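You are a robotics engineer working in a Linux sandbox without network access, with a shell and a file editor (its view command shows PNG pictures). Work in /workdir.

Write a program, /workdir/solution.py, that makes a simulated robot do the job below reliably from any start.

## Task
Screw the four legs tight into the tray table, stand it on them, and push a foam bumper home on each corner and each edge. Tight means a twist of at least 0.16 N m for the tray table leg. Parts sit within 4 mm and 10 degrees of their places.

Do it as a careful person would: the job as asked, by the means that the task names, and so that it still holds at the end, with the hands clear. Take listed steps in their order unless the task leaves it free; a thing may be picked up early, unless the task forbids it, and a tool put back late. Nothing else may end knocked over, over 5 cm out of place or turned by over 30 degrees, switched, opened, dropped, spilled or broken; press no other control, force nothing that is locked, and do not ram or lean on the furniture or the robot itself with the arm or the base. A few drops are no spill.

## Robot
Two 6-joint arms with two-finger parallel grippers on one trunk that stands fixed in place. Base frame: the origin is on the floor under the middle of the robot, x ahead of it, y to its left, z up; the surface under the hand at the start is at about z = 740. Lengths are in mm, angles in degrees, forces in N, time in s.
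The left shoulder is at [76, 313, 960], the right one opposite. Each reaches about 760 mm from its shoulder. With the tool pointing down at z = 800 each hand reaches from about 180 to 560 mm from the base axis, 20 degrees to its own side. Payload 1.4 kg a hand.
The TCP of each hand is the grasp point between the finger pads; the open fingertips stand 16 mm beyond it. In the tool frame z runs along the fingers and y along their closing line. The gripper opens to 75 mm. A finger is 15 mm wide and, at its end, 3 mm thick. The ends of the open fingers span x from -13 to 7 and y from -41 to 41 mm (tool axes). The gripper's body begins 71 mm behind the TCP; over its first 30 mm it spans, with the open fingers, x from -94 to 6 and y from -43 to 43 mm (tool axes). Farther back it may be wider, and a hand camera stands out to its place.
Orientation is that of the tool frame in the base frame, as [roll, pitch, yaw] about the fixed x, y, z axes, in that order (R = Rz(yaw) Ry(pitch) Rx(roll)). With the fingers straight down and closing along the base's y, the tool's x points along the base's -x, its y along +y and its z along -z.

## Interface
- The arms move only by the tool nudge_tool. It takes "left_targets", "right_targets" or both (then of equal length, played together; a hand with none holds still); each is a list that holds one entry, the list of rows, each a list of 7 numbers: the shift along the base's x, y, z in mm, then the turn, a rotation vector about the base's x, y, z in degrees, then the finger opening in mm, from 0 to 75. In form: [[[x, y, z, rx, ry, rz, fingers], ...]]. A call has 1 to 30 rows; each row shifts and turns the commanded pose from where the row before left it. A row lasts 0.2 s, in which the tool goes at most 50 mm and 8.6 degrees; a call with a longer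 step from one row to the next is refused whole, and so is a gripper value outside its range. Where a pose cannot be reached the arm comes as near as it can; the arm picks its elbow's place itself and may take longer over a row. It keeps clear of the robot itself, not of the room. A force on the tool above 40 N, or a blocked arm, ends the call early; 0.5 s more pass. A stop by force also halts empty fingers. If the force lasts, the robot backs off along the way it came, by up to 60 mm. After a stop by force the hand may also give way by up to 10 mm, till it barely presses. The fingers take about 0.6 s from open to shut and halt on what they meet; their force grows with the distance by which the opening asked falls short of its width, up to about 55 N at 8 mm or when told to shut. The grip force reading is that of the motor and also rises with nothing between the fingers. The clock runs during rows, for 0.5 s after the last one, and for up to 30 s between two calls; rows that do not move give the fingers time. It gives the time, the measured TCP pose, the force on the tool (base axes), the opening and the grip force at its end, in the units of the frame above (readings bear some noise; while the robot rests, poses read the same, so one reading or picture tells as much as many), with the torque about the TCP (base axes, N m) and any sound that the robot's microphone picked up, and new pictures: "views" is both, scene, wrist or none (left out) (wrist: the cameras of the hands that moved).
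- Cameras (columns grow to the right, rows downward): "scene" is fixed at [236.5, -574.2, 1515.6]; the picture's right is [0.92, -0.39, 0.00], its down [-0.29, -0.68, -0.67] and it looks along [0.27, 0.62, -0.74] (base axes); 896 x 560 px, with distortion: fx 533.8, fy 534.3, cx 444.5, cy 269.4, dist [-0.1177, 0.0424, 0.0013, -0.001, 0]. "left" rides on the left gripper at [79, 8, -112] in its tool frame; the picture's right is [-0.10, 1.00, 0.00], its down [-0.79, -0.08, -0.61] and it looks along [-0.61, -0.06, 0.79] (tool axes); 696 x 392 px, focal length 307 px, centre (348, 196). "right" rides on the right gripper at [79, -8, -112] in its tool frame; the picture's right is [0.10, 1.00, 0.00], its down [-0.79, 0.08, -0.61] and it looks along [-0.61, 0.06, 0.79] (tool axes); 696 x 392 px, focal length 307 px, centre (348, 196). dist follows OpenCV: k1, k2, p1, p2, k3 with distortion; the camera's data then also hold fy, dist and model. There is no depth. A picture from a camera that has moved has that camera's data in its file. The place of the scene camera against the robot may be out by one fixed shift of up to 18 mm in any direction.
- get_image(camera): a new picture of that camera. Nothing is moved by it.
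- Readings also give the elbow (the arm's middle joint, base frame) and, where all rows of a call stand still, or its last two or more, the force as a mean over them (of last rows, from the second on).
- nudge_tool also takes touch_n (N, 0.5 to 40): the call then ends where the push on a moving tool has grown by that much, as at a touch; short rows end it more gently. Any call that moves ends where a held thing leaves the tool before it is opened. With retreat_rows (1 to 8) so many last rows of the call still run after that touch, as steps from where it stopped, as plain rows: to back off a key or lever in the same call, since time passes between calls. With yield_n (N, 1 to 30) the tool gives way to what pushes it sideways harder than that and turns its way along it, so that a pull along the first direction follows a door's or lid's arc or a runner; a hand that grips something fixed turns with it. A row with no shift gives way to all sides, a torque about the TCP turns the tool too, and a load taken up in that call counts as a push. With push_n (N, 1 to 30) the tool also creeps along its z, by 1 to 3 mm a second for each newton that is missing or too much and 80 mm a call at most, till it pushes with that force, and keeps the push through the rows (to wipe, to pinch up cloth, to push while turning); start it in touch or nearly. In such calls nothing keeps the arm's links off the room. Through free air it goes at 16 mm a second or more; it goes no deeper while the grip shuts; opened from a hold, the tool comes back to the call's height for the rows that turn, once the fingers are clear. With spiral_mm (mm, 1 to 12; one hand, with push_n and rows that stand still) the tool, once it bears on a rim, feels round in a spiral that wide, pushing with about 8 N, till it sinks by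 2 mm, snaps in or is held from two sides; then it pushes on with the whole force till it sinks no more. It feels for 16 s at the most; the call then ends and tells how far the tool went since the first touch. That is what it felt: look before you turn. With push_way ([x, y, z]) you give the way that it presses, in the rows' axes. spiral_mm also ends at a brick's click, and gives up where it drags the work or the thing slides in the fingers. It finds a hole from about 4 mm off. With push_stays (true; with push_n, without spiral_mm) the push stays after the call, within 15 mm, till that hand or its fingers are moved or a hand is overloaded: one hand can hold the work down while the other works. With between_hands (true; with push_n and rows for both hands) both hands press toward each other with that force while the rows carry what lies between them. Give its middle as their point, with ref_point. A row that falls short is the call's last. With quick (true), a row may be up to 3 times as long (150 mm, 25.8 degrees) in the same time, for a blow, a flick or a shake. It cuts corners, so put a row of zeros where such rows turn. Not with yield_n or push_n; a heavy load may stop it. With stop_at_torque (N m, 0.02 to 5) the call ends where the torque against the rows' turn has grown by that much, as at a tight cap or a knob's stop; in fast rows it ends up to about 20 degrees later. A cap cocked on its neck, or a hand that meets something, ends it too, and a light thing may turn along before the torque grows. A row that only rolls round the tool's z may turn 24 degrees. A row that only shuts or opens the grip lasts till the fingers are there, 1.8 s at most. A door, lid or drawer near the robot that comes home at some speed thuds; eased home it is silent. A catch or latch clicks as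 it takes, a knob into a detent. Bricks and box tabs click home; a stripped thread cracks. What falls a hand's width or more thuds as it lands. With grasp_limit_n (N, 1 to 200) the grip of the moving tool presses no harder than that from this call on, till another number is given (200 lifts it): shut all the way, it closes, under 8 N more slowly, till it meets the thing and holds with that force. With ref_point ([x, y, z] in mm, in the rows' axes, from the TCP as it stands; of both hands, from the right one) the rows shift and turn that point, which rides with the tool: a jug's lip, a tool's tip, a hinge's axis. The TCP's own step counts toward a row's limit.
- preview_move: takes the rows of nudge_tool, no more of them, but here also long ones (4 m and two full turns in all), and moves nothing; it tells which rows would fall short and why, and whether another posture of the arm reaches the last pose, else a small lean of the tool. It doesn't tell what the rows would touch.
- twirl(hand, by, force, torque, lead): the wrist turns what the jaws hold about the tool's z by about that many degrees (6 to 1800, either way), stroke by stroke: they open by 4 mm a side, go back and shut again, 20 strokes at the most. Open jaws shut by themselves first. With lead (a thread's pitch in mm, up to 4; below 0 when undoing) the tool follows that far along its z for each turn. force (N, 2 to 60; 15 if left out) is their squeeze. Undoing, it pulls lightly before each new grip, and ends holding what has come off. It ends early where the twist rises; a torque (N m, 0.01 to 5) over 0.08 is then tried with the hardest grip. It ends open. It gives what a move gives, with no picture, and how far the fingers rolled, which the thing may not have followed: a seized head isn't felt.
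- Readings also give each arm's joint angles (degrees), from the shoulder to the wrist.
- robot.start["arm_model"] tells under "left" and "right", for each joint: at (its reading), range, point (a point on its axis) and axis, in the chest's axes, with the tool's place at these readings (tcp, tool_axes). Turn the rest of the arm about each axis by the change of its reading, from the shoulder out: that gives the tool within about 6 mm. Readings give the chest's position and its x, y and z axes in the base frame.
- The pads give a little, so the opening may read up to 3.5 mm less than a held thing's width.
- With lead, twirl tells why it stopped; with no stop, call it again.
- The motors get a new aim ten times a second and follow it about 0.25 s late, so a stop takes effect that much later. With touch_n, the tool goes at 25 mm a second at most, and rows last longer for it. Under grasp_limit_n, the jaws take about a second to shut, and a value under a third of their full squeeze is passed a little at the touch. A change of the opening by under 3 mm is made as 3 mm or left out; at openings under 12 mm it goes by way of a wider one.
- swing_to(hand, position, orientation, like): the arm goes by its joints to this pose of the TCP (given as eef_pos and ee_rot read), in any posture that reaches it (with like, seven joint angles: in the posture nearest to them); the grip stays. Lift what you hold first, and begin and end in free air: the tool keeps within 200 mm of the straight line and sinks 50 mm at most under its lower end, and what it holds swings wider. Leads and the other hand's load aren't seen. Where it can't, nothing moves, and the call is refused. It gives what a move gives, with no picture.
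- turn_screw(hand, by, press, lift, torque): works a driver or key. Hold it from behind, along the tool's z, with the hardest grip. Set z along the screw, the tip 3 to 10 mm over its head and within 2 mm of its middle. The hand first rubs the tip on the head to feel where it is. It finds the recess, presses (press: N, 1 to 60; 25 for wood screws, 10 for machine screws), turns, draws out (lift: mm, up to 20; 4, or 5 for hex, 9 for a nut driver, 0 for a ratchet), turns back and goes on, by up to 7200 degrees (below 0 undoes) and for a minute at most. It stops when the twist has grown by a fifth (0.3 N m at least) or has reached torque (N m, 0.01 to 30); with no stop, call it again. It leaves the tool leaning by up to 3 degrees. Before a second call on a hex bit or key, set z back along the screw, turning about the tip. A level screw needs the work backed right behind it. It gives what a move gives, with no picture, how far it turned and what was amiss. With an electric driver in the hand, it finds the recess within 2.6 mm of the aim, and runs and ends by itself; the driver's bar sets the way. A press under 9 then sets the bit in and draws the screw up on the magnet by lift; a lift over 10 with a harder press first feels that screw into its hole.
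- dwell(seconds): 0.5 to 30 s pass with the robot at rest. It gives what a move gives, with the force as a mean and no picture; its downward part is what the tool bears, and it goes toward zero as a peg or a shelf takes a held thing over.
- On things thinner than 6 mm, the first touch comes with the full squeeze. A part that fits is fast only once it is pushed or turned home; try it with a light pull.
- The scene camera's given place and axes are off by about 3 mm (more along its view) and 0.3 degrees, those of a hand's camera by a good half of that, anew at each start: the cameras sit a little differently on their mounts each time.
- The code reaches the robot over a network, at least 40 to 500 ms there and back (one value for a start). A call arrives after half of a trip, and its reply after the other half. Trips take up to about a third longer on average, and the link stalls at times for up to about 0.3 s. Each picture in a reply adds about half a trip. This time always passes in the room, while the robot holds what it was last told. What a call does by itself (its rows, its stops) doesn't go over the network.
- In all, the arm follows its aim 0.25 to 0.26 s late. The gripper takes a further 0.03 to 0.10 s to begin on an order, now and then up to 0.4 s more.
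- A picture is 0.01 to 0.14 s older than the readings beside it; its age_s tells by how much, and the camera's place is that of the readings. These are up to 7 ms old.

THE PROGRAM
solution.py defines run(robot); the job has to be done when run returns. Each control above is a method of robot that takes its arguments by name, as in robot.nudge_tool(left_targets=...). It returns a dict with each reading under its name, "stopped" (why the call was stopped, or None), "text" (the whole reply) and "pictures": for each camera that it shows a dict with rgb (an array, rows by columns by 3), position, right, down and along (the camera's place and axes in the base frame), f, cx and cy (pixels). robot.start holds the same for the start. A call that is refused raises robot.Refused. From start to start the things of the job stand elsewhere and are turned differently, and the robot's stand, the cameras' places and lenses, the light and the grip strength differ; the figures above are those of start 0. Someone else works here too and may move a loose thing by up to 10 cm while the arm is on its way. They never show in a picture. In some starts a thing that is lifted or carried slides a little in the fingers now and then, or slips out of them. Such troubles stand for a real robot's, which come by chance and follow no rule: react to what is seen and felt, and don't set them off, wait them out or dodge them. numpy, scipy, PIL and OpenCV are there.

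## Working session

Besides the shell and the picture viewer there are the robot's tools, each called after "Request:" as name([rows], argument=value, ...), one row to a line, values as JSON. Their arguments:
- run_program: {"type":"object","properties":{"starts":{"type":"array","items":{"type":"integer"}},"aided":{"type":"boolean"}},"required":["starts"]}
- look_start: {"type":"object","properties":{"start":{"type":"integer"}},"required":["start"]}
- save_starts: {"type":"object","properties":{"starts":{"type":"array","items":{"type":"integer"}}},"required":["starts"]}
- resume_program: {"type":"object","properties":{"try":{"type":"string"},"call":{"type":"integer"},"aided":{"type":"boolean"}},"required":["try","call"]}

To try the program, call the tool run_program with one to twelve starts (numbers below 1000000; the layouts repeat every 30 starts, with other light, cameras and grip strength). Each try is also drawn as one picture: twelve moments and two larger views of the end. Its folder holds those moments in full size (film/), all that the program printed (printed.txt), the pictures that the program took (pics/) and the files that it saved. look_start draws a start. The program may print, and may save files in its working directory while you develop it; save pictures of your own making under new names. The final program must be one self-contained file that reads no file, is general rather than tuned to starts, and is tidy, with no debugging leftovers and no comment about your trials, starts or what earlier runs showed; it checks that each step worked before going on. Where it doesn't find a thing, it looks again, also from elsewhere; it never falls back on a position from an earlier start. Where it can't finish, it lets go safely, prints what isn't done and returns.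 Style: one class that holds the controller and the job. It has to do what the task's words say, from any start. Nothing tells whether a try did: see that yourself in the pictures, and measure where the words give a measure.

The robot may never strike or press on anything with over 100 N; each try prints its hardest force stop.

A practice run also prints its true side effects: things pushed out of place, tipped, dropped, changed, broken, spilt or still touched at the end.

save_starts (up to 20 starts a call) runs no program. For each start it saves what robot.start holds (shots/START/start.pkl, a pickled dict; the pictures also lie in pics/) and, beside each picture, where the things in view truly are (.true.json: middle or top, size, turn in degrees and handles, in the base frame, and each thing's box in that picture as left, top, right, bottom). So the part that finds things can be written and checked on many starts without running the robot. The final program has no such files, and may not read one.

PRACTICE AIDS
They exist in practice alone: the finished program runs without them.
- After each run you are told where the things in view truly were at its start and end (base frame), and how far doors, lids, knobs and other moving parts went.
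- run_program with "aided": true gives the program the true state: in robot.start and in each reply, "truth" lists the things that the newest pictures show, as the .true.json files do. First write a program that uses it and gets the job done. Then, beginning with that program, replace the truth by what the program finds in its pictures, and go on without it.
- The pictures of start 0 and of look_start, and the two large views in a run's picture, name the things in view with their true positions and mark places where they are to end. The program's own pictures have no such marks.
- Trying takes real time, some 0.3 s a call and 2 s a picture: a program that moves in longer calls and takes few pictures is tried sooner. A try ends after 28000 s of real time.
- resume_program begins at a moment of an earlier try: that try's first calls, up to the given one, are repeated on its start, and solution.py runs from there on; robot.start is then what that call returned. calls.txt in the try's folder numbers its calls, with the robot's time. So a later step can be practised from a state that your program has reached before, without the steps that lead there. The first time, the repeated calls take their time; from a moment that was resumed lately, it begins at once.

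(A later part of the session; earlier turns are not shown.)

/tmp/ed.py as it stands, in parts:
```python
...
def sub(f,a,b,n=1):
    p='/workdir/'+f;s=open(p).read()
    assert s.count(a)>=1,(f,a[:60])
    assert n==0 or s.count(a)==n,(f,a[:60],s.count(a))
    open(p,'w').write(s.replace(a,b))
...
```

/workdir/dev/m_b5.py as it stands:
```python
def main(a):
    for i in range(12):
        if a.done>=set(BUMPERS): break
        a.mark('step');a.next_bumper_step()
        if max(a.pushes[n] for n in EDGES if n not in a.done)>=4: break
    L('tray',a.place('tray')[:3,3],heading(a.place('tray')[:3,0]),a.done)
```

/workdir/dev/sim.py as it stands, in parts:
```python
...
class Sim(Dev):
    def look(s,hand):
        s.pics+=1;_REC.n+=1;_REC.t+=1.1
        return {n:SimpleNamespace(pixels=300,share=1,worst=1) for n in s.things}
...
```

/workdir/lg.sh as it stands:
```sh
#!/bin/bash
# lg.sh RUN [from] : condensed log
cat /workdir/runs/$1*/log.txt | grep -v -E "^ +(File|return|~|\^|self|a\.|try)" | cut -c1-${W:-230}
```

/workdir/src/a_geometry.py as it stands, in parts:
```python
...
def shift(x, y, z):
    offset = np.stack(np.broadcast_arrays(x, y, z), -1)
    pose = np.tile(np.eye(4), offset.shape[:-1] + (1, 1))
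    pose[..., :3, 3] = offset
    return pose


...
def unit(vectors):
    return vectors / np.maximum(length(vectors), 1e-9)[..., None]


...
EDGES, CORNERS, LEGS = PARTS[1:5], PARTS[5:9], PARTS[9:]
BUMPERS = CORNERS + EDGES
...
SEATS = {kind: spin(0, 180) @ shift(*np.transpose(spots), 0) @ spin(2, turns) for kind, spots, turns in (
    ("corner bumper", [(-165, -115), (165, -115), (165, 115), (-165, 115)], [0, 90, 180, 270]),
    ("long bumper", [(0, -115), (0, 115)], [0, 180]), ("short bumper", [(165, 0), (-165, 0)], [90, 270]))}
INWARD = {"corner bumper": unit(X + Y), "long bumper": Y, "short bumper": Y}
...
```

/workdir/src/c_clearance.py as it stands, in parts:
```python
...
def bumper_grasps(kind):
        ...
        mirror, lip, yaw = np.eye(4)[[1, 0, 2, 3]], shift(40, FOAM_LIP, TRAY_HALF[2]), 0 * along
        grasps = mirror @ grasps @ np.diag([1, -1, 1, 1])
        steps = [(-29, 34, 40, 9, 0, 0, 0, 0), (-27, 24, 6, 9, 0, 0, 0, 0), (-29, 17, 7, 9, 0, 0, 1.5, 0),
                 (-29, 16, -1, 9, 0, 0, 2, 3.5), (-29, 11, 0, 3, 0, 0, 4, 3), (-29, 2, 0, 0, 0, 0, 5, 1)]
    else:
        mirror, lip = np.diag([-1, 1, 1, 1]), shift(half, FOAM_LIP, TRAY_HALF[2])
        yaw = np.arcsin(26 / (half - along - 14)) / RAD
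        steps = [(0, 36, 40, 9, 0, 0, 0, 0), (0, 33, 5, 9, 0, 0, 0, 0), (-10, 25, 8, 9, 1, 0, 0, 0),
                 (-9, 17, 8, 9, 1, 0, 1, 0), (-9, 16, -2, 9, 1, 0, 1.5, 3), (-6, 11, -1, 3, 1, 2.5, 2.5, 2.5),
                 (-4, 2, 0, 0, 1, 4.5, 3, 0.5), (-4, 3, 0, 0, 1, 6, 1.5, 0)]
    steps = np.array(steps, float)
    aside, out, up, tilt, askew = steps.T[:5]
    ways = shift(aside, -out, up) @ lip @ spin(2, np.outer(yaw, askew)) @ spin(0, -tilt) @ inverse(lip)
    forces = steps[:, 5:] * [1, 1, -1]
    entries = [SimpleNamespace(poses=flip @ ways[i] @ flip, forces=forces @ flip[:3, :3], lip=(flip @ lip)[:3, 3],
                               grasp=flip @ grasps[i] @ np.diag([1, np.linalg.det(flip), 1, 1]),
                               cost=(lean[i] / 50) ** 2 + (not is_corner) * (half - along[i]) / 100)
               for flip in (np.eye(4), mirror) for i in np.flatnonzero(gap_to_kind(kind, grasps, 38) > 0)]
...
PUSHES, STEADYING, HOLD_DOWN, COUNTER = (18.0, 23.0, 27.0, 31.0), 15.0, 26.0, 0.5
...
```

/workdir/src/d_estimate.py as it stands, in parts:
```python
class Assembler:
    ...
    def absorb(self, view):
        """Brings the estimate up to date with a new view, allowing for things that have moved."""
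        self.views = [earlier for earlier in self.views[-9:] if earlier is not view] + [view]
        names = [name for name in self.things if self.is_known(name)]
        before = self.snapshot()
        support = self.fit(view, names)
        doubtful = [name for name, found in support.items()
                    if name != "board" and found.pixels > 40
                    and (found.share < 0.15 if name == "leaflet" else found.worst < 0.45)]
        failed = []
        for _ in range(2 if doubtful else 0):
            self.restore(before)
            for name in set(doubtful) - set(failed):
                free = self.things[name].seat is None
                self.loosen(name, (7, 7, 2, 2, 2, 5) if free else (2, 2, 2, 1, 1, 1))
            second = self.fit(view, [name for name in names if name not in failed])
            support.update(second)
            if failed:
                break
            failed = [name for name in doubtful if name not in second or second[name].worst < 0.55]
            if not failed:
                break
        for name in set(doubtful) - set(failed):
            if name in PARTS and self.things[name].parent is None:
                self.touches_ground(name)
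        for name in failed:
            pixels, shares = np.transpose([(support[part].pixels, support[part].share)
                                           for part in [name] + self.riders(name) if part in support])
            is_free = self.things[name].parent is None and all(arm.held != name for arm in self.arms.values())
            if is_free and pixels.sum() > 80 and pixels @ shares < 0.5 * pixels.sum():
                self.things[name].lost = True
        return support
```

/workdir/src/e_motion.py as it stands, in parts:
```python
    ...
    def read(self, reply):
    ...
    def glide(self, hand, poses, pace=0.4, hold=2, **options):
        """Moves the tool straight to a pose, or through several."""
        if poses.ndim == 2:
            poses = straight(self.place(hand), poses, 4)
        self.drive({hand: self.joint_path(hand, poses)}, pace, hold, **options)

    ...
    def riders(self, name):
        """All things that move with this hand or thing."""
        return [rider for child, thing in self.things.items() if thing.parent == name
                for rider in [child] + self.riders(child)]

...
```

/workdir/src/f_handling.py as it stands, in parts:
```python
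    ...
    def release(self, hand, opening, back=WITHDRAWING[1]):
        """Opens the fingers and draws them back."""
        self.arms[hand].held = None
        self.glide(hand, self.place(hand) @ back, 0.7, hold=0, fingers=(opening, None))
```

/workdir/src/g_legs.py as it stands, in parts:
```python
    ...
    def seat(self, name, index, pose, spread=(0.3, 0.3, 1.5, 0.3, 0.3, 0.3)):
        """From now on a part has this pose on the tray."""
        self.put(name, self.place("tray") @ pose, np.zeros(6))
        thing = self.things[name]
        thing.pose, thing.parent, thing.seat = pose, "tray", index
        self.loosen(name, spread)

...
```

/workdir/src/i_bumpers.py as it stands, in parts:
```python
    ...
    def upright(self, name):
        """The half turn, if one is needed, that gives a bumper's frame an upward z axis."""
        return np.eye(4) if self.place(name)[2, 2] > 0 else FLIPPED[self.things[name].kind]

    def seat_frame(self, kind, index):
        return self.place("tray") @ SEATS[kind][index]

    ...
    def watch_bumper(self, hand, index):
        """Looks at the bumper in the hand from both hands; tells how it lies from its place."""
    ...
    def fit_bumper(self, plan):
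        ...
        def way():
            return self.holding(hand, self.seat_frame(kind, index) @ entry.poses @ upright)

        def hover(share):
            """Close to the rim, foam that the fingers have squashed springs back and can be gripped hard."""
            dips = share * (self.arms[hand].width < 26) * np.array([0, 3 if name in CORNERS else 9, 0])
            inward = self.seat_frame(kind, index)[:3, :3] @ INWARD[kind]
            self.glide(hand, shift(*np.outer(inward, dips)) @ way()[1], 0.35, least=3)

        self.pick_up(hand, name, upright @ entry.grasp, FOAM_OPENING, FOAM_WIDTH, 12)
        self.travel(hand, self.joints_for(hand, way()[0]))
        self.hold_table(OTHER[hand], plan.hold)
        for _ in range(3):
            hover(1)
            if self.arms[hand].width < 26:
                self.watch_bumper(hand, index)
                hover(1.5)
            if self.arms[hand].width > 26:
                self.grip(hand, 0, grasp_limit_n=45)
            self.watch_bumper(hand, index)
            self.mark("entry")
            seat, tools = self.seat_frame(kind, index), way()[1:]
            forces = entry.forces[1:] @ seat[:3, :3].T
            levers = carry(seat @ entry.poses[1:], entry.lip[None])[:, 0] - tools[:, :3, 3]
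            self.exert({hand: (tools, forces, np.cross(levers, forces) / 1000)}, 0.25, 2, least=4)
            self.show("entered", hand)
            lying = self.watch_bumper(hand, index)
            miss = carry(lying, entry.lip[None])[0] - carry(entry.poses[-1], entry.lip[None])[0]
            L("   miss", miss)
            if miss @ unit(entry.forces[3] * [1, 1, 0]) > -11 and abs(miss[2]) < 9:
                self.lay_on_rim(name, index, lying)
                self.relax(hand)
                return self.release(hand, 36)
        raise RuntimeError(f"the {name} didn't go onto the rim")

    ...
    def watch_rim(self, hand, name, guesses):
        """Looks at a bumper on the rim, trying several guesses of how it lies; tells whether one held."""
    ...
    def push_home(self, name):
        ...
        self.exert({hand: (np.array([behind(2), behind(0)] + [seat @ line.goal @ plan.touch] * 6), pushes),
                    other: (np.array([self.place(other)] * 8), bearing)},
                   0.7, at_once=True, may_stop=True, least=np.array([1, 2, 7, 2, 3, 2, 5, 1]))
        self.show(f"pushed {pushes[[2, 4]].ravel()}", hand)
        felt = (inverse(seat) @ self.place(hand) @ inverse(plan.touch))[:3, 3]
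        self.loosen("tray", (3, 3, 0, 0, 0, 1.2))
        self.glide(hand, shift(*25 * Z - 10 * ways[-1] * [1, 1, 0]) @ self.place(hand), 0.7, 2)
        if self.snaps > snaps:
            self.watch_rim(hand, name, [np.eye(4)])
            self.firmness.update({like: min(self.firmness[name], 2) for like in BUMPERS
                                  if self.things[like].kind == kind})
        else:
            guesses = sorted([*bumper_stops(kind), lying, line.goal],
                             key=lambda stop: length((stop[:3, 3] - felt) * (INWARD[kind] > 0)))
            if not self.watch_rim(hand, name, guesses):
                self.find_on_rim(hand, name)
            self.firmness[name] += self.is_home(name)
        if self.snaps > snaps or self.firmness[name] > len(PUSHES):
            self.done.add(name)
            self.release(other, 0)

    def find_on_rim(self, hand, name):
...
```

View /workdir/pics/o.png

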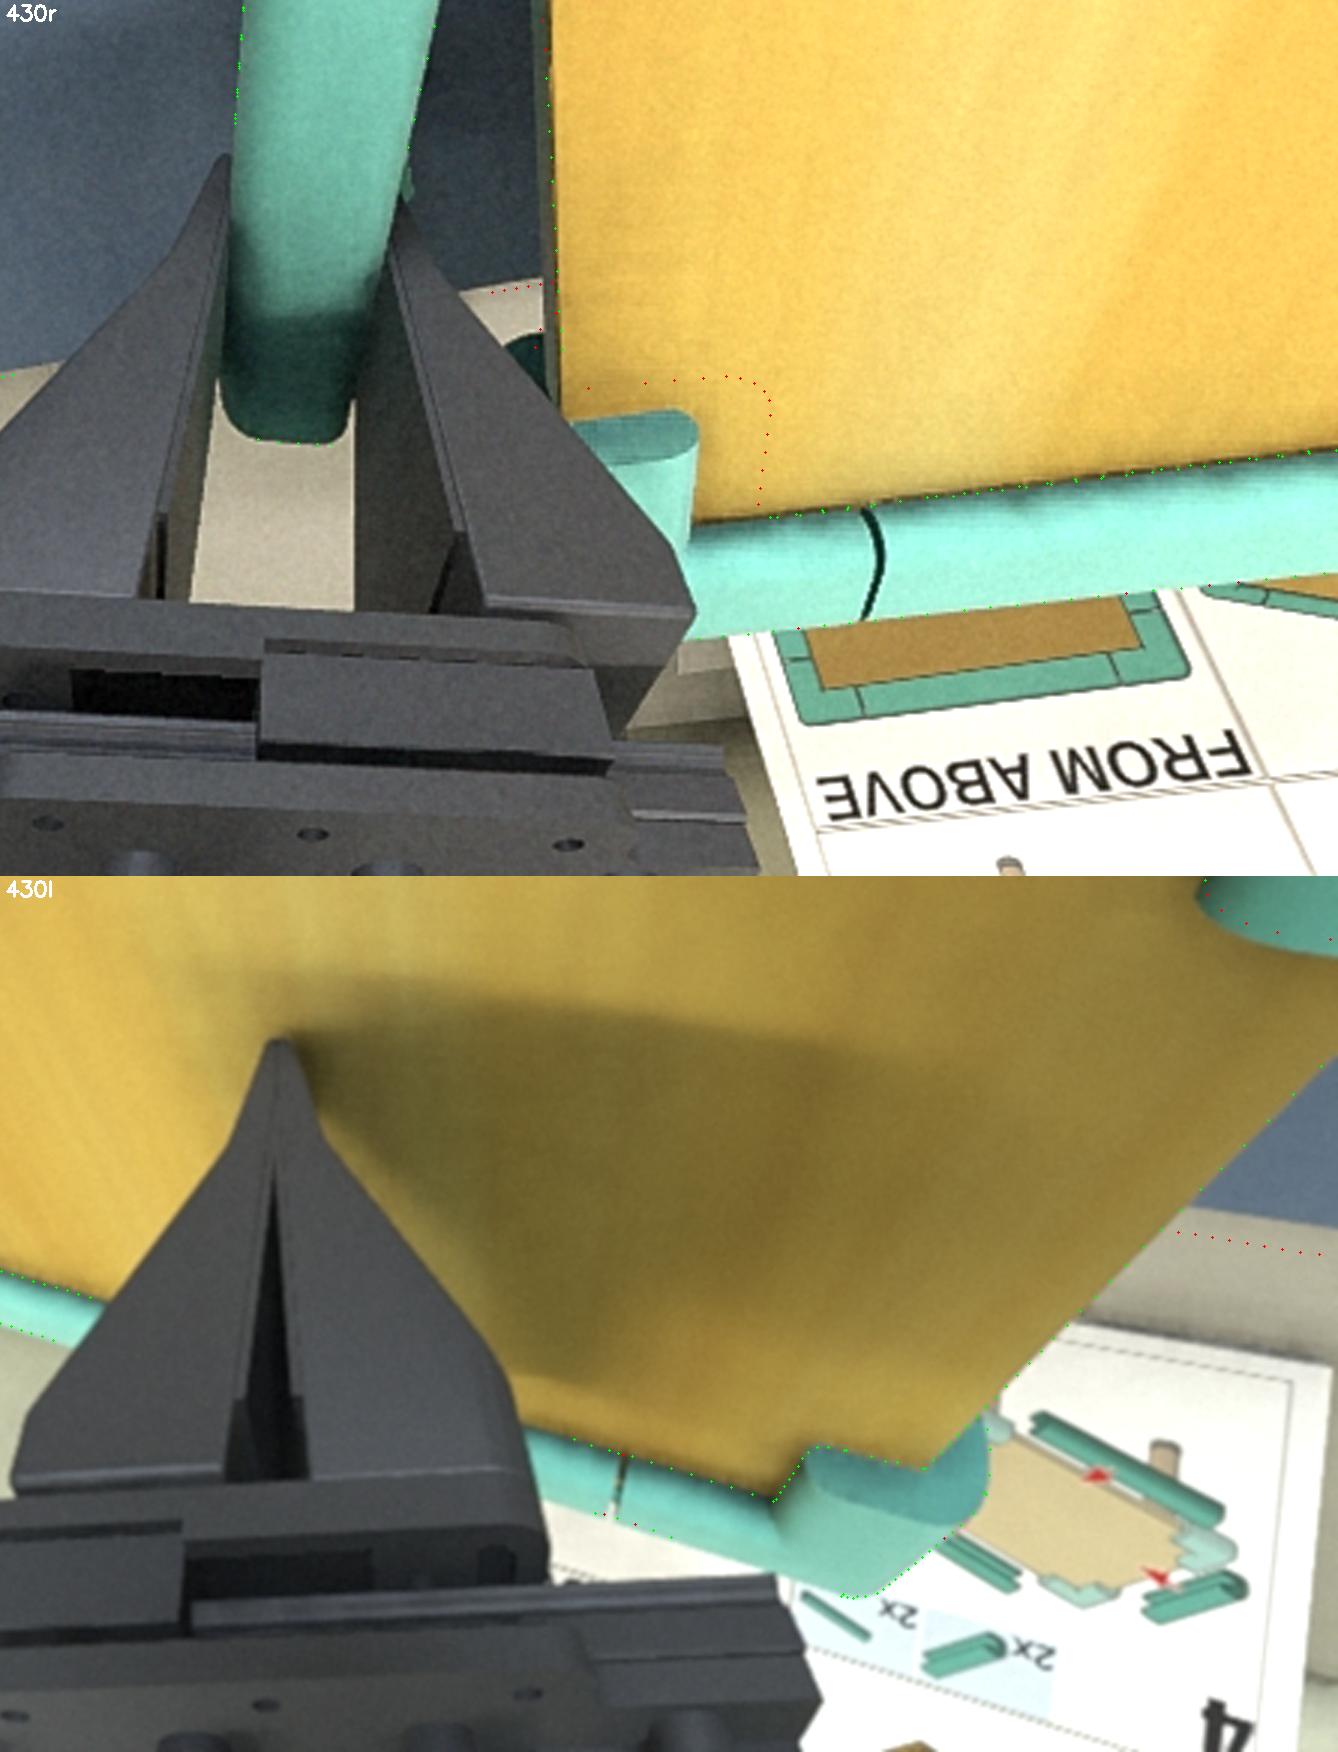

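```bash
cd /workdir; sed -n 200,364p src/a_geometry.py; for r in 040 041 042; do ./lg.sh $r | grep -A3 "snap" | grep " rim " | cut -c1-200; done; grep -n "def seat" -A14 src/g_legs.py
```

```text
# --------------------------------------------------------------------------------------- things

DESK, BOARD_TOP = 740.0, 746.0
PLAIN, BLUE, FOAM, WOOD, LEG_WOOD, DARK, HIDDEN = range(7)
EDGE_BIAS = np.array([0, 1.0, 0.3, -0.15, 0.2, 0.2, 0])
BOARD_HALF, TRAY_HALF = np.array([175.0, 420.0]), np.array([165.0, 115.0, 6.0])
STUDS = np.array([[117, 67, 7.0], [-117, 67, 7], [-117, -67, 7], [117, -67, 7]])
LEG_RADIUS, FOOT_RADIUS, LEG_HALF, STUD_LENGTH, PLATE_RADIUS = 16.0, 14.0, 65.0, 15.0, 20.7
FOAM_BACK, FOAM_LIP, FOAM_WIDTH, FOAM_HALF, FOAM_OPENING = 11.0, 19.0, 30.0, 16.0, 46.0
LEG_OPENING, GRASP_OPENING, TOP_GRIP, TRAY_FRICTION, THREAD = 54.0, 45.0, 25.0, 3.5, 4 * 360
TABLE_WEIGHT, TABLE_CENTRE, ON_EDGE, PIVOT_FRICTION = 8.0, np.array([[0, 0, 23.0]]), 104.5, 160.0
TABLE_HEIGHT = BOARD_TOP + 137.3
TABLE_SECTION = np.array([[0, side * y, z] for side in (-1, 1) for y, z in ((115, -6), (115, 6), (81, 137.0))])


def block(xs, ys, zs):
    return np.stack(grid(xs, ys, zs), -1)


def drum(radii, zs, middle=(0, 0)):
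    angles = np.arange(32) * np.pi / 16
    (angle, z), radius = grid(angles, zs), grid(angles, radii)[1]
    return np.stack([middle[0] + radius * np.cos(angle), middle[1] + radius * np.sin(angle), z], -1)


def convex(corners, colour):
    """A convex piece: its planes, and points on its edges with the normals on both sides."""
    hull = ConvexHull(corners)
    samples = []
    for face, neighbours in enumerate(hull.neighbors):
        for k, other in enumerate(neighbours):
            normals = hull.equations[[face, other], :3]
            if other > face and normals[0] @ normals[1] < 0.9999:
                a, b = corners[np.delete(hull.simplices[face], k)]
                count = max(1, round(length(b - a) / 4))
                samples += [[a + (b - a) * (i + 0.5) / count, (b - a) / count, *normals,
                             unit(normals.sum(0))] for i in range(count)]
    middle = corners.mean(0)
    return SimpleNamespace(planes=np.unique(hull.equations.round(4), axis=0), colour=colour,
                           samples=np.array(samples), middle=middle,
                           radius=length(corners - middle).max())


def plate_rim(centre):
    """The circle where the tray's wood ends at a stud's plate."""
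    angle = np.arange(32) * np.pi / 16
    radial = np.stack([np.cos(angle), np.sin(angle), 0 * angle], -1)
    samples = np.stack([centre - Z / 2 + PLATE_RADIUS * radial, np.cross(Z, radial) * 4,
                        0 * radial + Z, 0 * radial, -radial], 1)
    return SimpleNamespace(planes=None, colour=WOOD, samples=samples)


def foam_pieces(end, is_corner=False):
    """Two lips and a back along x; the slot's floor lies at y = 0 and it opens to +y."""
    def line(y, z):
        if not is_corner:
            return [(-end, y, z), (end, y, z)]
        if y >= 0:
            return [(y, y, z), (end, y, z)]
        return [(y * np.sin(a), y * np.cos(a), z) for a in (0, np.pi / 8, np.pi / 4)] + [(end, y, z)]

    cos, sin = np.cos(np.linspace(0, np.pi / 2, 5)), np.sin(np.linspace(0, np.pi / 2, 5))
    lip = np.concatenate([np.c_[1.2 - 12 * cos, 4 + 12 * sin], np.c_[13.6 + 5 * cos, 11 + 5 * sin],
                          np.c_[13.6 + 5 * cos, 11 - 5 * sin][1:]])
    back = np.stack(grid((-10.8, 0), (-5, 5)), -1)
    return [np.concatenate([line(y, z) for y, z in profile]) for profile in (lip, lip * [1, -1], back)]


def rolling(table, angles):
    """The poses of the table as it rolls over its long edges and feet, without sliding."""
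    poses = [table]
    for turned in table @ spin(0, angles):
        points = carry(turned, TABLE_SECTION)
        lowest = np.argmin(points[:, 2])
        offset = carry(poses[-1], TABLE_SECTION)[lowest] - points[lowest]
        poses.append(shift(*offset[:2], BOARD_TOP - points[lowest, 2]) @ turned)
    return np.array(poses[1:])


def solid(xs, ys, zs, is_round=False, frame=np.eye(4)):
    """A box or an upright drum that the arms keep clear of."""
    spans = np.array([xs, ys, zs], float)
    return SimpleNamespace(frame=frame @ shift(*spans.mean(1)), half=np.ptp(spans, axis=1) / 2,
                           is_round=is_round)


def shape(pieces, solids, rests, spacing=10):
    """A kind of thing.  Rests are the ways it can lie on a level at z = 0."""
    seen = [piece for piece in pieces if piece.colour != PLAIN]
    samples = np.concatenate([piece.samples for piece in seen])
    colours = np.concatenate([[piece.colour] * len(piece.samples) for piece in seen])
    inside = samples[:, 0] - samples[:, 4] * spacing / 4
    if spacing > 30:
        inside[::2] = 0.7 * inside[::2] + 0.3 * inside.mean(0)
    chosen, distance = [], length(inside)
    for _ in range(56):
        chosen.append(np.argmax(distance))
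        distance = np.minimum(distance, length(inside - inside[chosen[-1]]))
    spheres = []
    for part in solids:
        radius = max(part.half.min(), 12 if part.half.max() > 12 else 0)
        centres = block(*(np.linspace(-1, 1, int(np.ceil(span / radius * 1.6)) + 1) * span
                          for span in np.maximum(part.half - radius - 2, 0)))
        spheres.append(np.c_[carry(part.frame, centres), np.full(len(centres), radius + 2)])
    return SimpleNamespace(pieces=pieces, samples=samples, colours=colours, solids=solids,
                           probes=inside[chosen], probe_colours=colours[chosen], rests=rests,
                           spheres=np.concatenate(spheres or [np.zeros((0, 4))]), spacing=spacing)


def make_shapes():
    across, tall, wide = (-FOAM_BACK, FOAM_LIP), (-FOAM_HALF, FOAM_HALF), (-LEG_RADIUS, LEG_RADIUS)
    flat, on_back = shift(0, 0, FOAM_HALF), shift(0, 0, FOAM_BACK) @ spin(0, 90)
    shapes = {}
    for kind, half in (("long bumper", 113), ("short bumper", 63)):
        shapes[kind] = shape([convex(piece, FOAM) for piece in foam_pieces(half)],
                             [solid((-half, half), across, tall)],
                             [flat, on_back, shift(0, 0, FOAM_LIP) @ spin(0, -90)])
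    arm = foam_pieces(49, True)
    shapes["corner bumper"] = shape(
        [convex(piece, FOAM) for piece in arm + [piece[:, [1, 0, 2]] for piece in arm]],
        [solid((-FOAM_BACK, 49), across, tall), solid(across, (-FOAM_BACK, 49), tall)],
        [flat, on_back, shift(0, 0, 47) @ spin(0, -90) @ spin(2, 45)], spacing=8)
    shapes["leg"] = shape(
        [convex(drum((LEG_RADIUS, FOOT_RADIUS), (-LEG_HALF, 53)), LEG_WOOD),
         convex(drum((FOOT_RADIUS + 0.2, FOOT_RADIUS, FOOT_RADIUS - 1.2), (53, 63.8, LEG_HALF)), DARK)],
        [solid(wide, wide, (-LEG_HALF, LEG_HALF), True)],
        [shift(0, 0, 14) @ spin(0, 90), shift(0, 0, 30) @ spin(0, 70), shift(0, 0, 30) @ spin(0, 110),
         shift(0, 0, LEG_HALF), shift(0, 0, LEG_HALF) @ spin(0, 180)])
    slab = np.concatenate([block((-165, 165), (-115, 115), (-4, 4)),
                           block((-163.2, 163.2), (-113.2, 113.2), (-6, 6))])
    shapes["tray"] = shape(
        [convex(slab, WOOD)] + [convex(drum([PLATE_RADIUS] * 2, (6, 7), stud), PLAIN) for stud in STUDS]
        + [plate_rim(stud) for stud in STUDS],
        [solid((-165, 165), (-115, 115), (-6, 6))]
        + [solid((x - 4, x + 4), (y - 4, y + 4), (z, z + STUD_LENGTH), True) for x, y, z in STUDS],
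        [shift(0, 0, 6)], spacing=22)
    shapes["board"] = shape([convex(block((-175, 175), (-420, 420), (-6, 0)), BLUE)], [],
                            [np.eye(4)], spacing=40)
    sheet = shift(-96, 0, DESK - BOARD_TOP) @ spin(1, 26.8)
    drawings = ([(193, 193), (155, 224), (76, 193), (113, 163)], [(47, 90), (16, 108), (-46, 84), (-22, 63)],
                [(-85, 100), (-185, 100), (-185, 32), (-85, 32)])
    shapes["leaflet"] = shape(
        [convex(carry(sheet, block((0.5, 1), (-210, 210), (0, 297))), PLAIN)]
        + [convex(carry(sheet, np.array([(x, y, z) for x in (0, 0.3) for y, z in drawing])), WOOD)
           for drawing in drawings],
        [solid((-2, 70), (-211, 211), (-40, 298), frame=sheet)], [np.eye(4)], spacing=25)
    return shapes


SHAPES = make_shapes()
PARTS = (["tray"] + [f"{kind} {i + 1}" for kind, count in
                     (("long bumper", 2), ("short bumper", 2), ("corner bumper", 4), ("leg", 4))
                     for i in range(count)])
EDGES, CORNERS, LEGS = PARTS[1:5], PARTS[5:9], PARTS[9:]
BUMPERS = CORNERS + EDGES


# The places of the bumpers in the tray's frame, the way each goes on, and the half turn that leaves it the same.
SEATS = {kind: spin(0, 180) @ shift(*np.transpose(spots), 0) @ spin(2, turns) for kind, spots, turns in (
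    ("corner bumper", [(-165, -115), (165, -115), (165, 115), (-165, 115)], [0, 90, 180, 270]),
    ("long bumper", [(0, -115), (0, 115)], [0, 180]), ("short bumper", [(165, 0), (-165, 0)], [90, 270]))}
INWARD = {"corner bumper": unit(X + Y), "long bumper": Y, "short bumper": Y}
FLIPPED = {kind: motion(np.r_[0, 0, 0, 180 * way]) for kind, way in INWARD.items()}
[331 1052]    rim [np.float64(2.0)] [ 1.1  2.1  0.2  0.3  0.6 -0.2] ([289.0, 140.0, 884.0], -136.0, 90) ([388.0, -13.0, 876.0], -91.0, 180)
[375 1179]    rim [np.float64(1.96)] [ 1.1  1.3 -0.4 -0.6  0.1 -0.2] ([491.0, 138.0, 884.0], 134.0, 90) ([388.0, -12.0, 876.0], -91.0, 180)
[386 1209]    rim [np.float64(2.0)] [ 1.  -0.1 -2.3 -1.2  0.9  0.3] ([485.0, -165.0, 884.0], 44.0, 90) ([386.0, -12.0, 876.0], -91.0, 180)
85:    def seat(self, name, index, pose, spread=(0.3, 0.3, 1.5, 0.3, 0.3, 0.3)):
86-        """From now on a part has this pose on the tray."""
87-        self.put(name, self.place("tray") @ pose, np.zeros(6))
88-        thing = self.things[name]
89-        thing.pose, thing.parent, thing.seat = pose, "tray", index
90-        self.loosen(name, spread)
91-
92-    def twist_felt(self, hand):
93-        return self.reply[hand + "_ft_torque"][2]
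94-
95-    def screw_in(self, hand, name):
96-        """Turns a leg down its stud, the last of it in small steps, till it bears well over the twist asked."""
97-        leg = self.things[name]
98-
99-        def turning(first, last, height=-1.5):
```

```bash
cd /workdir; for r in 038 039 040 041 042 043 044 045; do echo $r; ./lg.sh $r | grep -E "miss|snap|FAILED" | cut -c1-100 | tr '\n' ';'; echo; done; cat src/g_legs.py
```

```text
038
[288 922] FAILED fit_bumper a move was stopped: stopped in row 12 (right hand): the held thing left ;
039
[281 900] FAILED pick_up the right hand missed the corner bumper 3;[281 900] FAILED fit_bumper the right hand missed the corner bumper 3;    raise RuntimeError(f"the {hand} hand missed the {name}");RuntimeError: the right hand missed the corner bumper 3;
040
[262 857]    miss [ 5.3  3.2 -0.4];[286 926]    miss [39.9 -4.6 -7.1];[291 941]    miss [39.6 -4.6 -7.1];[296 955]    miss [ 3.3 -1.5 -1.1];[322 1030]    miss [ 4.4 -1.  -2.4];[337 1066] FAILED push_home a move was stopped: stopped in row 17 (left hand): the arm was blocked (;
041
[329 1049] SOUND heard: snap;[357 1128]    miss [ 0.3  3.2 -2. ];[363 1146] SOUND heard: snap;
042
[373 1176] SOUND heard: snap;[384 1206] SOUND heard: snap;[402 1261]    miss [ 2.8  1.2 -3.9];[407 1275]    miss [ -2.6 -25.5   0.8];[412 1288]    miss [ -1.2 -26.    0.6];[412 1288] FAILED fit_bumper the long bumper 1 didn't go onto the rim;
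043
[404 1269]    miss [  5.6 -11.2  -4.9];[410 1287]    miss [ -2.  -23.1   0.5];[416 1305]    miss [ 6.7 -6.7 -3.2];[416 1305] FAILED fit_bumper the long bumper 1 didn't go onto the rim;
044
[404 1269]    miss [ -9.1 -16.2   5.9];[412 1294]    miss [ 2.8  1.7 -2.5];[417 1304] FAILED find the right arm has no free way;
045
[402 1265]    miss [ 1.7  0.3 -2.5];[410 1288] SOUND heard: snap;[431 1350]    miss [-6.2  2.6 -0.5];
    # -------------------------------------------------------------------------------------- legs

    def leg_grasps(self, name):
        """Grasps across a leg from all sides but below, in its frame, with their costs."""
        turns = spin(2, self.random.uniform(0, 360, 8000)) @ spin(1, self.random.uniform(0, 360, 8000))
        poses = self.place(name) @ turns
        turns = turns[(poses[:, 2, 2] < -0.3) & (np.abs(poses[:, 2, 1]) < 0.7)].repeat(8, 0)
        along = self.random.uniform(-52, 52, len(turns))
        grasps = shift(0, 0, along) @ turns
        depth = self.off_the_ground(name, grasps, GRASP_OPENING)
        behind = (LEG_HALF + along * np.sign(turns[:, 2, 2])) * np.abs(turns[:, 2, 2]) - depth
        costs = depth / 8 + 4 * (self.place(name) @ turns)[:, 2, 1] ** 2 + (along / 52) ** 4
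        keep = (depth < 12) & (behind < 50)
        return (grasps @ shift(0, 0, -depth))[keep], costs[keep]

    def top_grasp(self, hand, name):
        """The best grasp from above on the foot of a standing leg, or None."""
        grasps = shift(0, 0, LEG_HALF - TOP_GRIP) @ pointing_down(np.arange(0, 360, 7.5))
        costs = self.feasible(hand, (self.place(name) @ grasps)[:, None] @ WITHDRAWING, 0, LEG_OPENING, [name])
        return grasps[np.argmin(costs)] if np.isfinite(costs.min()) else None

    def stand_up(self, name, hand):
        """Stands a leg on its bored end near this hand, or lays it so that this can be done next."""
        grasps, costs = self.leg_grasps(name)
        turns = spin(2, np.arange(0, 360, 15))
        spots = self.resting_places(name, shift(0, 0, [LEG_HALF]), 28)
        distance = length((spots[:, :3, 3] - BASE[hand])[:, :2])
        spots, distance = (part[(distance > 260) & (distance < 480)] for part in (spots, distance))
        plan = self.plan_move(name, HANDS, grasps, costs + 3 * grasps[:, 2, 2] + 3, GRASP_OPENING,
                              (spots[:, None] @ turns).reshape(-1, 4, 4),
                              np.repeat(np.maximum(distance - 430, 0) / 30, len(turns)))
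        if plan is None or plan.cost > 9:
            lying = self.resting_places(name, turns @ shift(0, 0, 15) @ spin(1, 90.9), 14)
            outward = (lying[:, :3, 3] - BASE["left"]) * [1, 1, 0]
            wishes = 3 * (1 + (unit(outward) * lying[:, :3, 2]).sum(1)) + np.abs(length(outward) - 430) / 60
            rolled = (lying[:, None] @ turns).reshape(-1, 4, 4)
            plan = self.plan_move(name, HANDS, grasps, costs, GRASP_OPENING, rolled,
                                  wishes.repeat(len(turns))) or plan
        if plan is None:
            return False
        self.pick_up(plan.hand, name, plan.grasp, GRASP_OPENING, 30)
        self.set_down(plan.hand, plan.target, GRASP_OPENING)
        return True

    def stud(self, index):
        return carry(self.place("tray"), STUDS)[index]

    def over_stud(self, hand, index, height, rolls):
        """Tool poses that point down at a stud from this height, at these rolls about it."""
        stud = self.stud(index)
        return shift(*stud + height * Z) @ pointing_down(heading(stud - BASE[hand]) + rolls)

    def bore(self, name, index):
        """Where the bored end of a leg is, as seen from the foot of a stud."""
        return (self.place(name) @ shift(0, 0, -LEG_HALF))[:3, 3] - self.stud(index)

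    def set_on_stud(self, hand, name, index):
        """Takes a standing leg by its foot and taps it down on a stud till it slips over."""
        def lowered_to(height):
            poses = self.holding(hand, shift(*self.stud(index)) @ shift(0, 0, LEG_HALF + np.asarray(height)))
            turn = heading(self.stud(index) - BASE[hand]) + 70 - heading(-poses[..., :3, 0])
            return shift(*self.stud(index)) @ spin(2, turn) @ shift(*-self.stud(index)) @ poses

        self.pick_up(hand, name, self.top_grasp(hand, name), LEG_OPENING, 29)
        self.travel(hand, self.joints_for(hand, lowered_to(34)), hold=2)
        rings = [(0, 4), (1.4, 6), (2.7, 10)]
        for rings in (rings[:2], rings):
            self.check_hold(hand)
            correction, way = np.zeros(3), lowered_to([36, 36, 27, 18, 8.5])
            for spot in (radius * spin(2, 360 * i / count)[:3, 0] for radius, count in rings for i in range(count)):
                path = self.joints_for(hand, shift(*spot + correction) @ way)
                path[:, 4:], path[:2, 0] = self.arms[hand].aim[4:], path[:2, 0] + [-1.2, -0.6]
                self.drive({hand: path}, 0.22, 1, {hand: 0})
                miss = self.bore(name, index)
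                if miss[2] < 12.5:
                    self.glide(hand, shift(0, 0, 1 - miss[2]) @ self.place(hand), 0.2, 1)
                    if self.bore(name, index)[2] < 10:
                        self.seat(name, index, shift(*STUDS[index] + (LEG_HALF + 5) * Z))
                        self.things[name].turned = 0
                        return
                correction[:2] += 0.8 * np.clip(spot - miss, -6, 6)[:2]
            self.glide(hand, lowered_to(28), 0.3)
        raise RuntimeError(f"the {name} didn't find its stud")

    def seat(self, name, index, pose, spread=(0.3, 0.3, 1.5, 0.3, 0.3, 0.3)):
        """From now on a part has this pose on the tray."""
        self.put(name, self.place("tray") @ pose, np.zeros(6))
        thing = self.things[name]
        thing.pose, thing.parent, thing.seat = pose, "tray", index
        self.loosen(name, spread)

    def twist_felt(self, hand):
        return self.reply[hand + "_ft_torque"][2]

    def screw_in(self, hand, name):
        """Turns a leg down its stud, the last of it in small steps, till it bears well over the twist asked."""
        leg = self.things[name]

        def turning(first, last, height=-1.5):
            return self.over_stud(hand, leg.seat, 2 * LEG_HALF - TOP_GRIP + 2 + height,
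                                  np.linspace(first, last, int(abs(last - first) / 8) + 2)[1:])

        rolls = np.arange(110, -111, -5.0)
        rolls = rolls[slack(self.joints_for(hand, self.over_stud(hand, leg.seat, 110, rolls))) > 2]
        if len(rolls) < 18:
            raise RuntimeError(f"the {name} is out of reach")
        self.park(OTHER[hand])
        roll = wrapped(heading(-self.place(hand)[:3, 0]) - heading(self.stud(leg.seat) - BASE[hand]))
        self.clasp(hand, name, 29, 28)
        twist = 0
        for step in range(90):
            if roll - rolls[-1] < 12:
                self.glide(hand, turning(roll, rolls[0], 1), 2.2, 1, fingers=(LEG_OPENING, 0))
                roll = rolls[0]
                if abs(self.arms[hand].width - 28) > 4:
                    self.things[name].lost = leg.turned < 300
                    raise RuntimeError(f"the {hand} hand lost the {name}")
            turn = min(max(THREAD - 35 - leg.turned, 5 if twist > 0.12 else 11), roll - rolls[-1])
            leg = self.things[name]
            leg.turned, roll = leg.turned + turn, roll - turn
            self.exert({hand: (turning(roll + turn, roll), np.zeros(3))}, 2 if turn > 12 else 0.7)
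            twist = self.twist_felt(hand)
            if twist > 0.33 and turn < 12:
                self.seat(name, leg.seat, shift(*STUDS[leg.seat] + (LEG_HALF + 0.3) * Z))
                self.done.add(name)
                break
            if twist > 0.2 and turn >= 12:
                leg.turned = max(leg.turned, THREAD)
        self.release(hand, LEG_OPENING)
        self.loosen("tray", (3, 3, 0, 0, 0, 1.5))

    def reachable_studs(self, motion=np.eye(4)):
        """For each stud its nearer hand, and how far beyond that hand's reach it lies."""
        studs = carry(motion @ self.place("tray"), STUDS)
        distances = np.array([length((studs - BASE[hand])[..., :2]) for hand in HANDS])
        return distances.argmin(0), np.maximum(distances.min(0) - 462, 0)

    def next_leg_step(self):
        """Does whatever brings the legs nearer to being tight on their studs."""
        nearer, beyond = self.reachable_studs()
        for name in LEGS:
            index = self.things[name].seat
            if index is not None and name not in self.done:
                hand = HANDS[nearer[index]]
                self.reach(hand, name, self.top_grasp(hand, name), LEG_OPENING)
                return self.screw_in(hand, name)
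        taken = [self.things[name].seat for name in LEGS]
        loose = [name for name in LEGS if self.things[name].seat is None]
        studs = sorted((index for index in range(4) if index not in taken and beyond[index] == 0),
                       key=lambda index: (-nearer[index], -self.stud(index)[0]))
        if not studs:
            return self.shift_tray()
        for index in studs:
            hand = HANDS[nearer[index]]
            for name in loose:
                if self.place(name)[2, 2] > 0.97 and self.top_grasp(hand, name) is not None:
                    self.set_on_stud(hand, name, index)
                    return self.screw_in(hand, name)
        slab = placed_spheres(self.place("tray"), SHAPES["tray"].spheres)
        loose.sort(key=lambda name: self.place(name)[0, 3] / 3 + between(self.spheres_of([name]), slab))
        for name in loose:
            self.confirm(name)
            if self.stand_up(name, HANDS[nearer[studs[0]]]):
                return None
        raise RuntimeError("no loose leg is within reach")

    # ------------------------------------------------------------------------ moving the whole tray

    def table_parts(self):
        return ["tray"] + self.riders("tray")

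    def plan_both_hands(self, parts, ways, costs, motions, opening):
        """The best ways, one for each hand, on which the hands hold two parts of the table and keep apart."""
        options = []
        for hand, name in zip(HANDS, parts):
            others = [part for part in self.table_parts() if part != name or name == "tray"]
            totals = self.feasible(hand, ways[hand], costs[hand], opening, [name], 3, carried=(others, motions))
            best = np.argsort(totals)[:min(24, np.isfinite(totals).sum())]
            if not len(best):
                return None
            spheres = self.spheres_at(hand, self.joints_for(hand, ways[hand][best]), opening)
            options.append((best, totals[best], spheres[..., 2 * len(FINGER_SPHERES):, :]))
        (left, left_costs, left_spheres), (right, right_costs, right_spheres) = options
        gaps = between(left_spheres[:, None], right_spheres[None]).min(-1)
        totals = np.where(gaps > 12, left_costs[:, None] + right_costs + 40 / np.maximum(gaps, 1), np.inf)
        i, j = np.unravel_index(np.argmin(totals), totals.shape)
        if not np.isfinite(totals[i, j]):
            return None
        return SimpleNamespace(parts=parts, motions=motions, opening=opening, cost=totals[i, j],
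                               ways={"left": ways["left"][left[i]], "right": ways["right"][right[j]]})

    def take_table(self, plan, width, squeeze):
        """Each hand grips its part; the first two poses of its way lead in to the grasp."""
        grasps = {hand: inverse(self.place(name)) @ plan.ways[hand][1] for hand, name in zip(HANDS, plan.parts)}
        for hand, name in zip(HANDS, plan.parts):
            self.reach(hand, name, grasps[hand], plan.opening, inverse(plan.ways[hand][1]) @ plan.ways[hand][0])
            self.clasp(hand, name, width, squeeze)

    def shift_tray(self):
        """Slides the tray by two of its legs to where the free studs are in reach and it lies across."""
        tray, board = self.place("tray"), self.place("board")
        taken = [self.things[name].seat for name in LEGS]
        skew = wrapped(90 - heading(tray[:3, 0]), 180)
        turns = np.r_[skew * np.array([0, 0.33, 0.67, 1]), skew - 180 * np.sign(skew)]
        x, y, turn = grid(np.arange(max(board[0, 3] - 130, 330), 440, 15), board[1, 3] + np.arange(-120, 121, 15), turns)
        share = np.linspace(0, 1, 7)
        motions = (shift(np.outer(x - tray[0, 3], share), np.outer(y - tray[1, 3], share), 0) @ shift(*tray[:3, 3])
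                   @ spin(2, np.outer(turn, share)) @ shift(*-tray[:3, 3]))
        free = [index for index in range(4) if index not in taken]
        beyond = self.reachable_studs(shift(8, 0, 0) @ motions[:, -1])[1][:, free]
        rim = np.concatenate([block(np.linspace(-153, 153, 14), (-103, 103), [6]),
                              block((-153, 153), np.linspace(-103, 103, 10), [6])])
        rim = placed_spheres(motions[:, 1:] @ tray, np.c_[rim, np.full(len(rim), 12)])
        gaps = self.gap_from([name for name in self.things if name not in self.table_parts()], rim).min(-1)
        costs = ((beyond > 0).sum(1) * 3 + beyond.sum(1) / 20 + np.abs(wrapped(turn - skew, 180)) / 8
                 + np.maximum(12 - gaps, 0) / 4 + length(np.c_[x - tray[0, 3], y - tray[1, 3]]) / 100)
        mounted = [name for name in LEGS if name in self.done]
        pairs = sorted(((a, b) for a in mounted for b in mounted if a != b),
                       key=lambda pair: self.place(pair[1])[1, 3] - self.place(pair[0])[1, 3])[:3]
        order = np.argsort(costs)
        for goal in np.r_[order[:4], order[4:200:10]]:
            steps = np.concatenate([motions[goal, :1], motions[goal], motions[goal, -1:]])
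            for legs in pairs:
                ways, leanings = {}, {}
                for hand, name in zip(HANDS, legs):
                    yaw, lean = grid(np.arange(0, 360, 15), np.arange(-30, 51, 10))
                    grasps = self.place(name) @ shift(0, 0, LEG_HALF - TOP_GRIP) @ pointing_down(yaw, lean)
                    ways[hand], leanings[hand] = steps @ grasps[:, None], np.abs(lean) / 25
                    ways[hand][:, [0, -1]] = ways[hand][:, [0, -1]] @ WITHDRAWING[1]
                plan = self.plan_both_hands(legs, ways, leanings, steps, LEG_OPENING)
                if plan:
                    return self.drag(plan)
        raise RuntimeError("the tray can't be slid into reach")

    def drag(self, plan):
        """Slides the tray along by two legs, pulling as hard as its friction asks."""
        self.take_table(plan, 29, 10)
        motions = plan.motions[1:-1]
        tray, starts = self.place("tray"), np.array([self.place(hand)[:3, 3] for hand in HANDS])
        corners = carry(motions @ tray, block((-120, 120), (-85, 85), [0]))
        rubbing = unit(np.diff(corners, axis=0)) * TRAY_FRICTION / 4
        grips = carry(motions[1:], starts)
        span, middle = grips[:, 0] - grips[:, 1], grips.mean(1, keepdims=True)
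        couple = np.cross(np.cross(corners[1:] - middle, rubbing).sum(1) * Z, span) / length(span)[:, None] ** 2
        self.exert({hand: (motions[1:] @ self.place(hand), rubbing.sum(1) / 2 + SIDE[hand] * couple)
                    for hand in HANDS}, 0.3, 2)
        self.relax(*HANDS)
        ends = np.array([self.place(hand)[:3, 3] for hand in HANDS])
        turn = spin(2, heading(ends[0] - ends[1]) - heading(starts[0] - starts[1]))
        self.things["tray"].pose = shift(*ends.mean(0)[:2], 0) @ turn @ shift(*-starts.mean(0)[:2], 0) @ tray
        self.loosen("tray", (5, 5, 0, 0, 0, 2.5))
        for hand in HANDS:
            self.release(hand, LEG_OPENING + 10)
        self.confirm("tray")
```

```bash
cd /workdir; python3 - <<'EOF'
exec(open('/workdir/dev/ed.py').read())
sub('src/c_clearance.py',"""(-6, 11, -1, 3, 1, 2.5, 2.5, 2.5),
                 (-4, 2, 0, 0, 1, 4.5, 3, 0.5), (-4, 3, 0, 0, 1, 6, 1.5, 0)]""","""(-7, 11, -1, 3, 1, 1.5, 3, 2.5),
                 (-5, 3, 0, 0, 1, 3, 4, 0.5), (-5, 2, 0, 0, 1, 4, 4, 0)]""")
sub('src/i_bumpers.py',"""            dips = share * (self.arms[hand].width < 26) * np.array([0, 3 if name in CORNERS else 9, 0])
            inward = self.seat_frame(kind, index)[:3, :3] @ INWARD[kind]
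            self.glide(hand, shift(*np.outer(inward, dips)) @ way()[1], 0.35, least=3)
""","""            dips = share * (self.arms[hand].width < 26) * (3 if name in CORNERS else 11) * np.array([0, 1, 1, 0])
            inward = self.seat_frame(kind, index)[:3, :3] @ INWARD[kind] - 0.4 * Z
            self.glide(hand, shift(*np.outer(inward, dips)) @ way()[1], 0.35, least=2.5)
""")
sub('src/i_bumpers.py',"""        for _ in range(3):
            hover(1)
            if self.arms[hand].width < 26:
                self.watch_bumper(hand, index)
                hover(1.5)
""","""        self.watch_bumper(hand, index)
        for effort in (1, 1.3, 1.6):
            for share in (1, 1.4, 1.8):
                hover(share)
                if self.arms[hand].width > 26:
                    break
                self.watch_bumper(hand, index)
""")
sub('src/i_bumpers.py',"forces = entry.forces[1:] @ seat[:3, :3].T","forces = effort * entry.forces[1:] @ seat[:3, :3].T")
sub('src/i_bumpers.py',"miss @ unit(entry.forces[3] * [1, 1, 0]) > -11 and","miss @ unit(entry.forces[3] * [1, 1, 0]) > -6 * effort and")
sub('src/i_bumpers.py',"""            self.watch_rim(hand, name, [np.eye(4)])
            self.firmness.update""","""            self.seat(name, index, SEATS[kind][index] @ shift(*INWARD[kind]) @ upright, np.full(6, 0.25))
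            self.done.add(name)
            self.look(hand)
            self.firmness.update""")
sub('src/i_bumpers.py',"""        if self.snaps > snaps or self.firmness[name] > len(PUSHES):
            self.done.add(name)
            self.release(other, 0)
""","""            if self.firmness[name] > len(PUSHES):
                self.done.add(name)
        if name in self.done:
            self.release(other, 0)
""")
sub('src/d_estimate.py',"""                    if name != "board" and found.pixels > 40
                    and (found.share < 0.15 if name == "leaflet" else found.worst < 0.45)]
""","""                    if name != "board" and name not in self.done and found.pixels > 40
                    and (found.share < 0.15 if name == "leaflet" else found.worst < 0.45)]
        doubtful += ["tray"] * self.is_refuted("tray", support)
""")
sub('src/d_estimate.py',"""            pixels, shares = np.transpose([(support[part].pixels, support[part].share)
                                           for part in [name] + self.riders(name) if part in support])
            is_free = self.things[name].parent is None and all(arm.held != name for arm in self.arms.values())
            if is_free and pixels.sum() > 80 and pixels @ shares < 0.5 * pixels.sum():
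                self.things[name].lost = True
        return support
""","""            is_free = self.things[name].parent is None and all(arm.held != name for arm in self.arms.values())
            self.things[name].lost = is_free and self.is_refuted(name, support)
        return support

    def is_refuted(self, name, support):
        \"\"\"Whether a view speaks against a thing, with all that is fixed to it, being where it is believed.\"\"\"
        found = [support[part] for part in [name] + self.riders(name) if part in support]
        pixels = sum(part.pixels for part in found)
        return bool(pixels > 80 and sum(part.pixels * part.share for part in found) < 0.5 * pixels)
""")
EOF
cat >> dev/m_b5.py <<'EOF'
_main=main
def main(a):
    for n in a.done&set(BUMPERS):
        k=a.things[n].kind; i=a.things[n].seat; a.seat(n,i,SEATS[k][i]@shift(*INWARD[k])@a.upright(n),np.full(6,.25))
    _main(a)
EOF
python3 dev/sim.py m_b5 048_start22:413 2>&1 | tail -5 | cut -c1-200; python3 build.py m_b5 042_start22 387
```

```text
  File "<string>", line 4, in main
  File "<string>", line 2457, in next_bumper_step
RuntimeError: no bumper can be brought to its place

== 048_start22:413 calls 61 pics 19 t 143 cpu 6
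2595 lines
```

Request:
resume_program(try="042_start22", call=387, aided=true)

```text
start 22: the program ran to its end; ended at 1316 s after 30 calls; force stops 0; side effects: tray top is still touched; tray strip3 is still touched; picture: runs/049_start22/film.png
truly, at the start (base frame, mm): tray table top middle [360.0, 10.0, 760.0], turned -90.0 degrees; tray table leg middle [498.0, 287.0, 761.0], turned 95.0 degrees; tray table leg middle [468.0, 377.0, 761.0], turned -96.0 degrees; tray table leg middle [446.0, 215.0, 811.0], turned 16.0 degrees; tray table leg middle [507.0, 191.0, 762.0], turned -177.0 degrees; corner bumper middle [321.0, 244.0, 762.0], turned 45.0 degrees; corner bumper middle [321.0, 344.0, 762.0], turned 45.0 degrees; corner bumper middle [231.0, 244.0, 762.0], turned 45.0 degrees; corner bumper middle [231.0, 344.0, 762.0], turned 45.0 degrees; long edge bumper middle [360.0, -211.0, 762.0], turned 0.0 degrees; short edge bumper middle [280.0, -336.0, 762.0], turned 0.0 degrees; long edge bumper middle [360.0, -273.0, 762.0], turned 0.0 degrees; short edge bumper middle [440.0, -336.0, 762.0], turned 0.0 degrees; work board middle [360.0, 10.0, 743.0], turned -90.0 degrees; tray table leaflet middle [710.0, 101.0, 873.0], turned -87.0 degrees
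truly, at the end (base frame, mm): tray table top middle [386.0, -12.0, 876.0], turned -91.0 degrees; tray table leg middle [456.0, 103.0, 811.0], turned -74.0 degrees; tray table leg middle [322.0, 106.0, 811.0], turned 105.0 degrees; tray table leg middle [317.0, -127.0, 811.0], turned -54.0 degrees; corner bumper middle [491.0, 137.0, 884.0], turned 134.0 degrees; corner bumper middle [282.0, -161.0, 884.0], turned -46.0 degrees; corner bumper middle [484.0, -166.0, 884.0], turned 44.0 degrees; corner bumper middle [289.0, 142.0, 884.0], turned -136.0 degrees; long edge bumper middle [359.0, -210.0, 762.0], turned 0.0 degrees; short edge bumper middle [279.0, -335.0, 762.0], turned 0.0 degrees; long edge bumper middle [517.0, -43.0, 900.0], turned 75.0 degrees; work board middle [359.0, 11.0, 743.0], turned -90.0 degrees; tray table leaflet middle [710.0, 101.0, 873.0], turned -87.0 degrees
last):
  File "solution.py", line 2567, in run
    try: main(a)
         ~~~~^^^
  File "solution.py", line 2592, in main
    _main(a)
    ~~~~~^^^
  File "solution.py", line 2585, in main
    a.mark('step');a.next_bumper_step()
                   ~~~~~~~~~~~~~~~~~~^^
  File "solution.py", line 2450, in next_bumper_step
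    return self.fit_bumper(plan)
           ~~~~~~~~~~~~~~~^^^^^^
  File "solution.py", line 2551, in method
    try: return getattr(Assembler, name)(s, *a, **k)
                ~~~~~~~~~~~~~~~~~~~~~~~~^^^^^^^^^^^^
  File "solution.py", line 2340, in fit_bumper
    raise RuntimeError(f"the {name} didn't go onto the rim")
RuntimeError: the long bumper 1 didn't go onto the rim

calls 417 time 1315.1 cpu 5 wall 142
```

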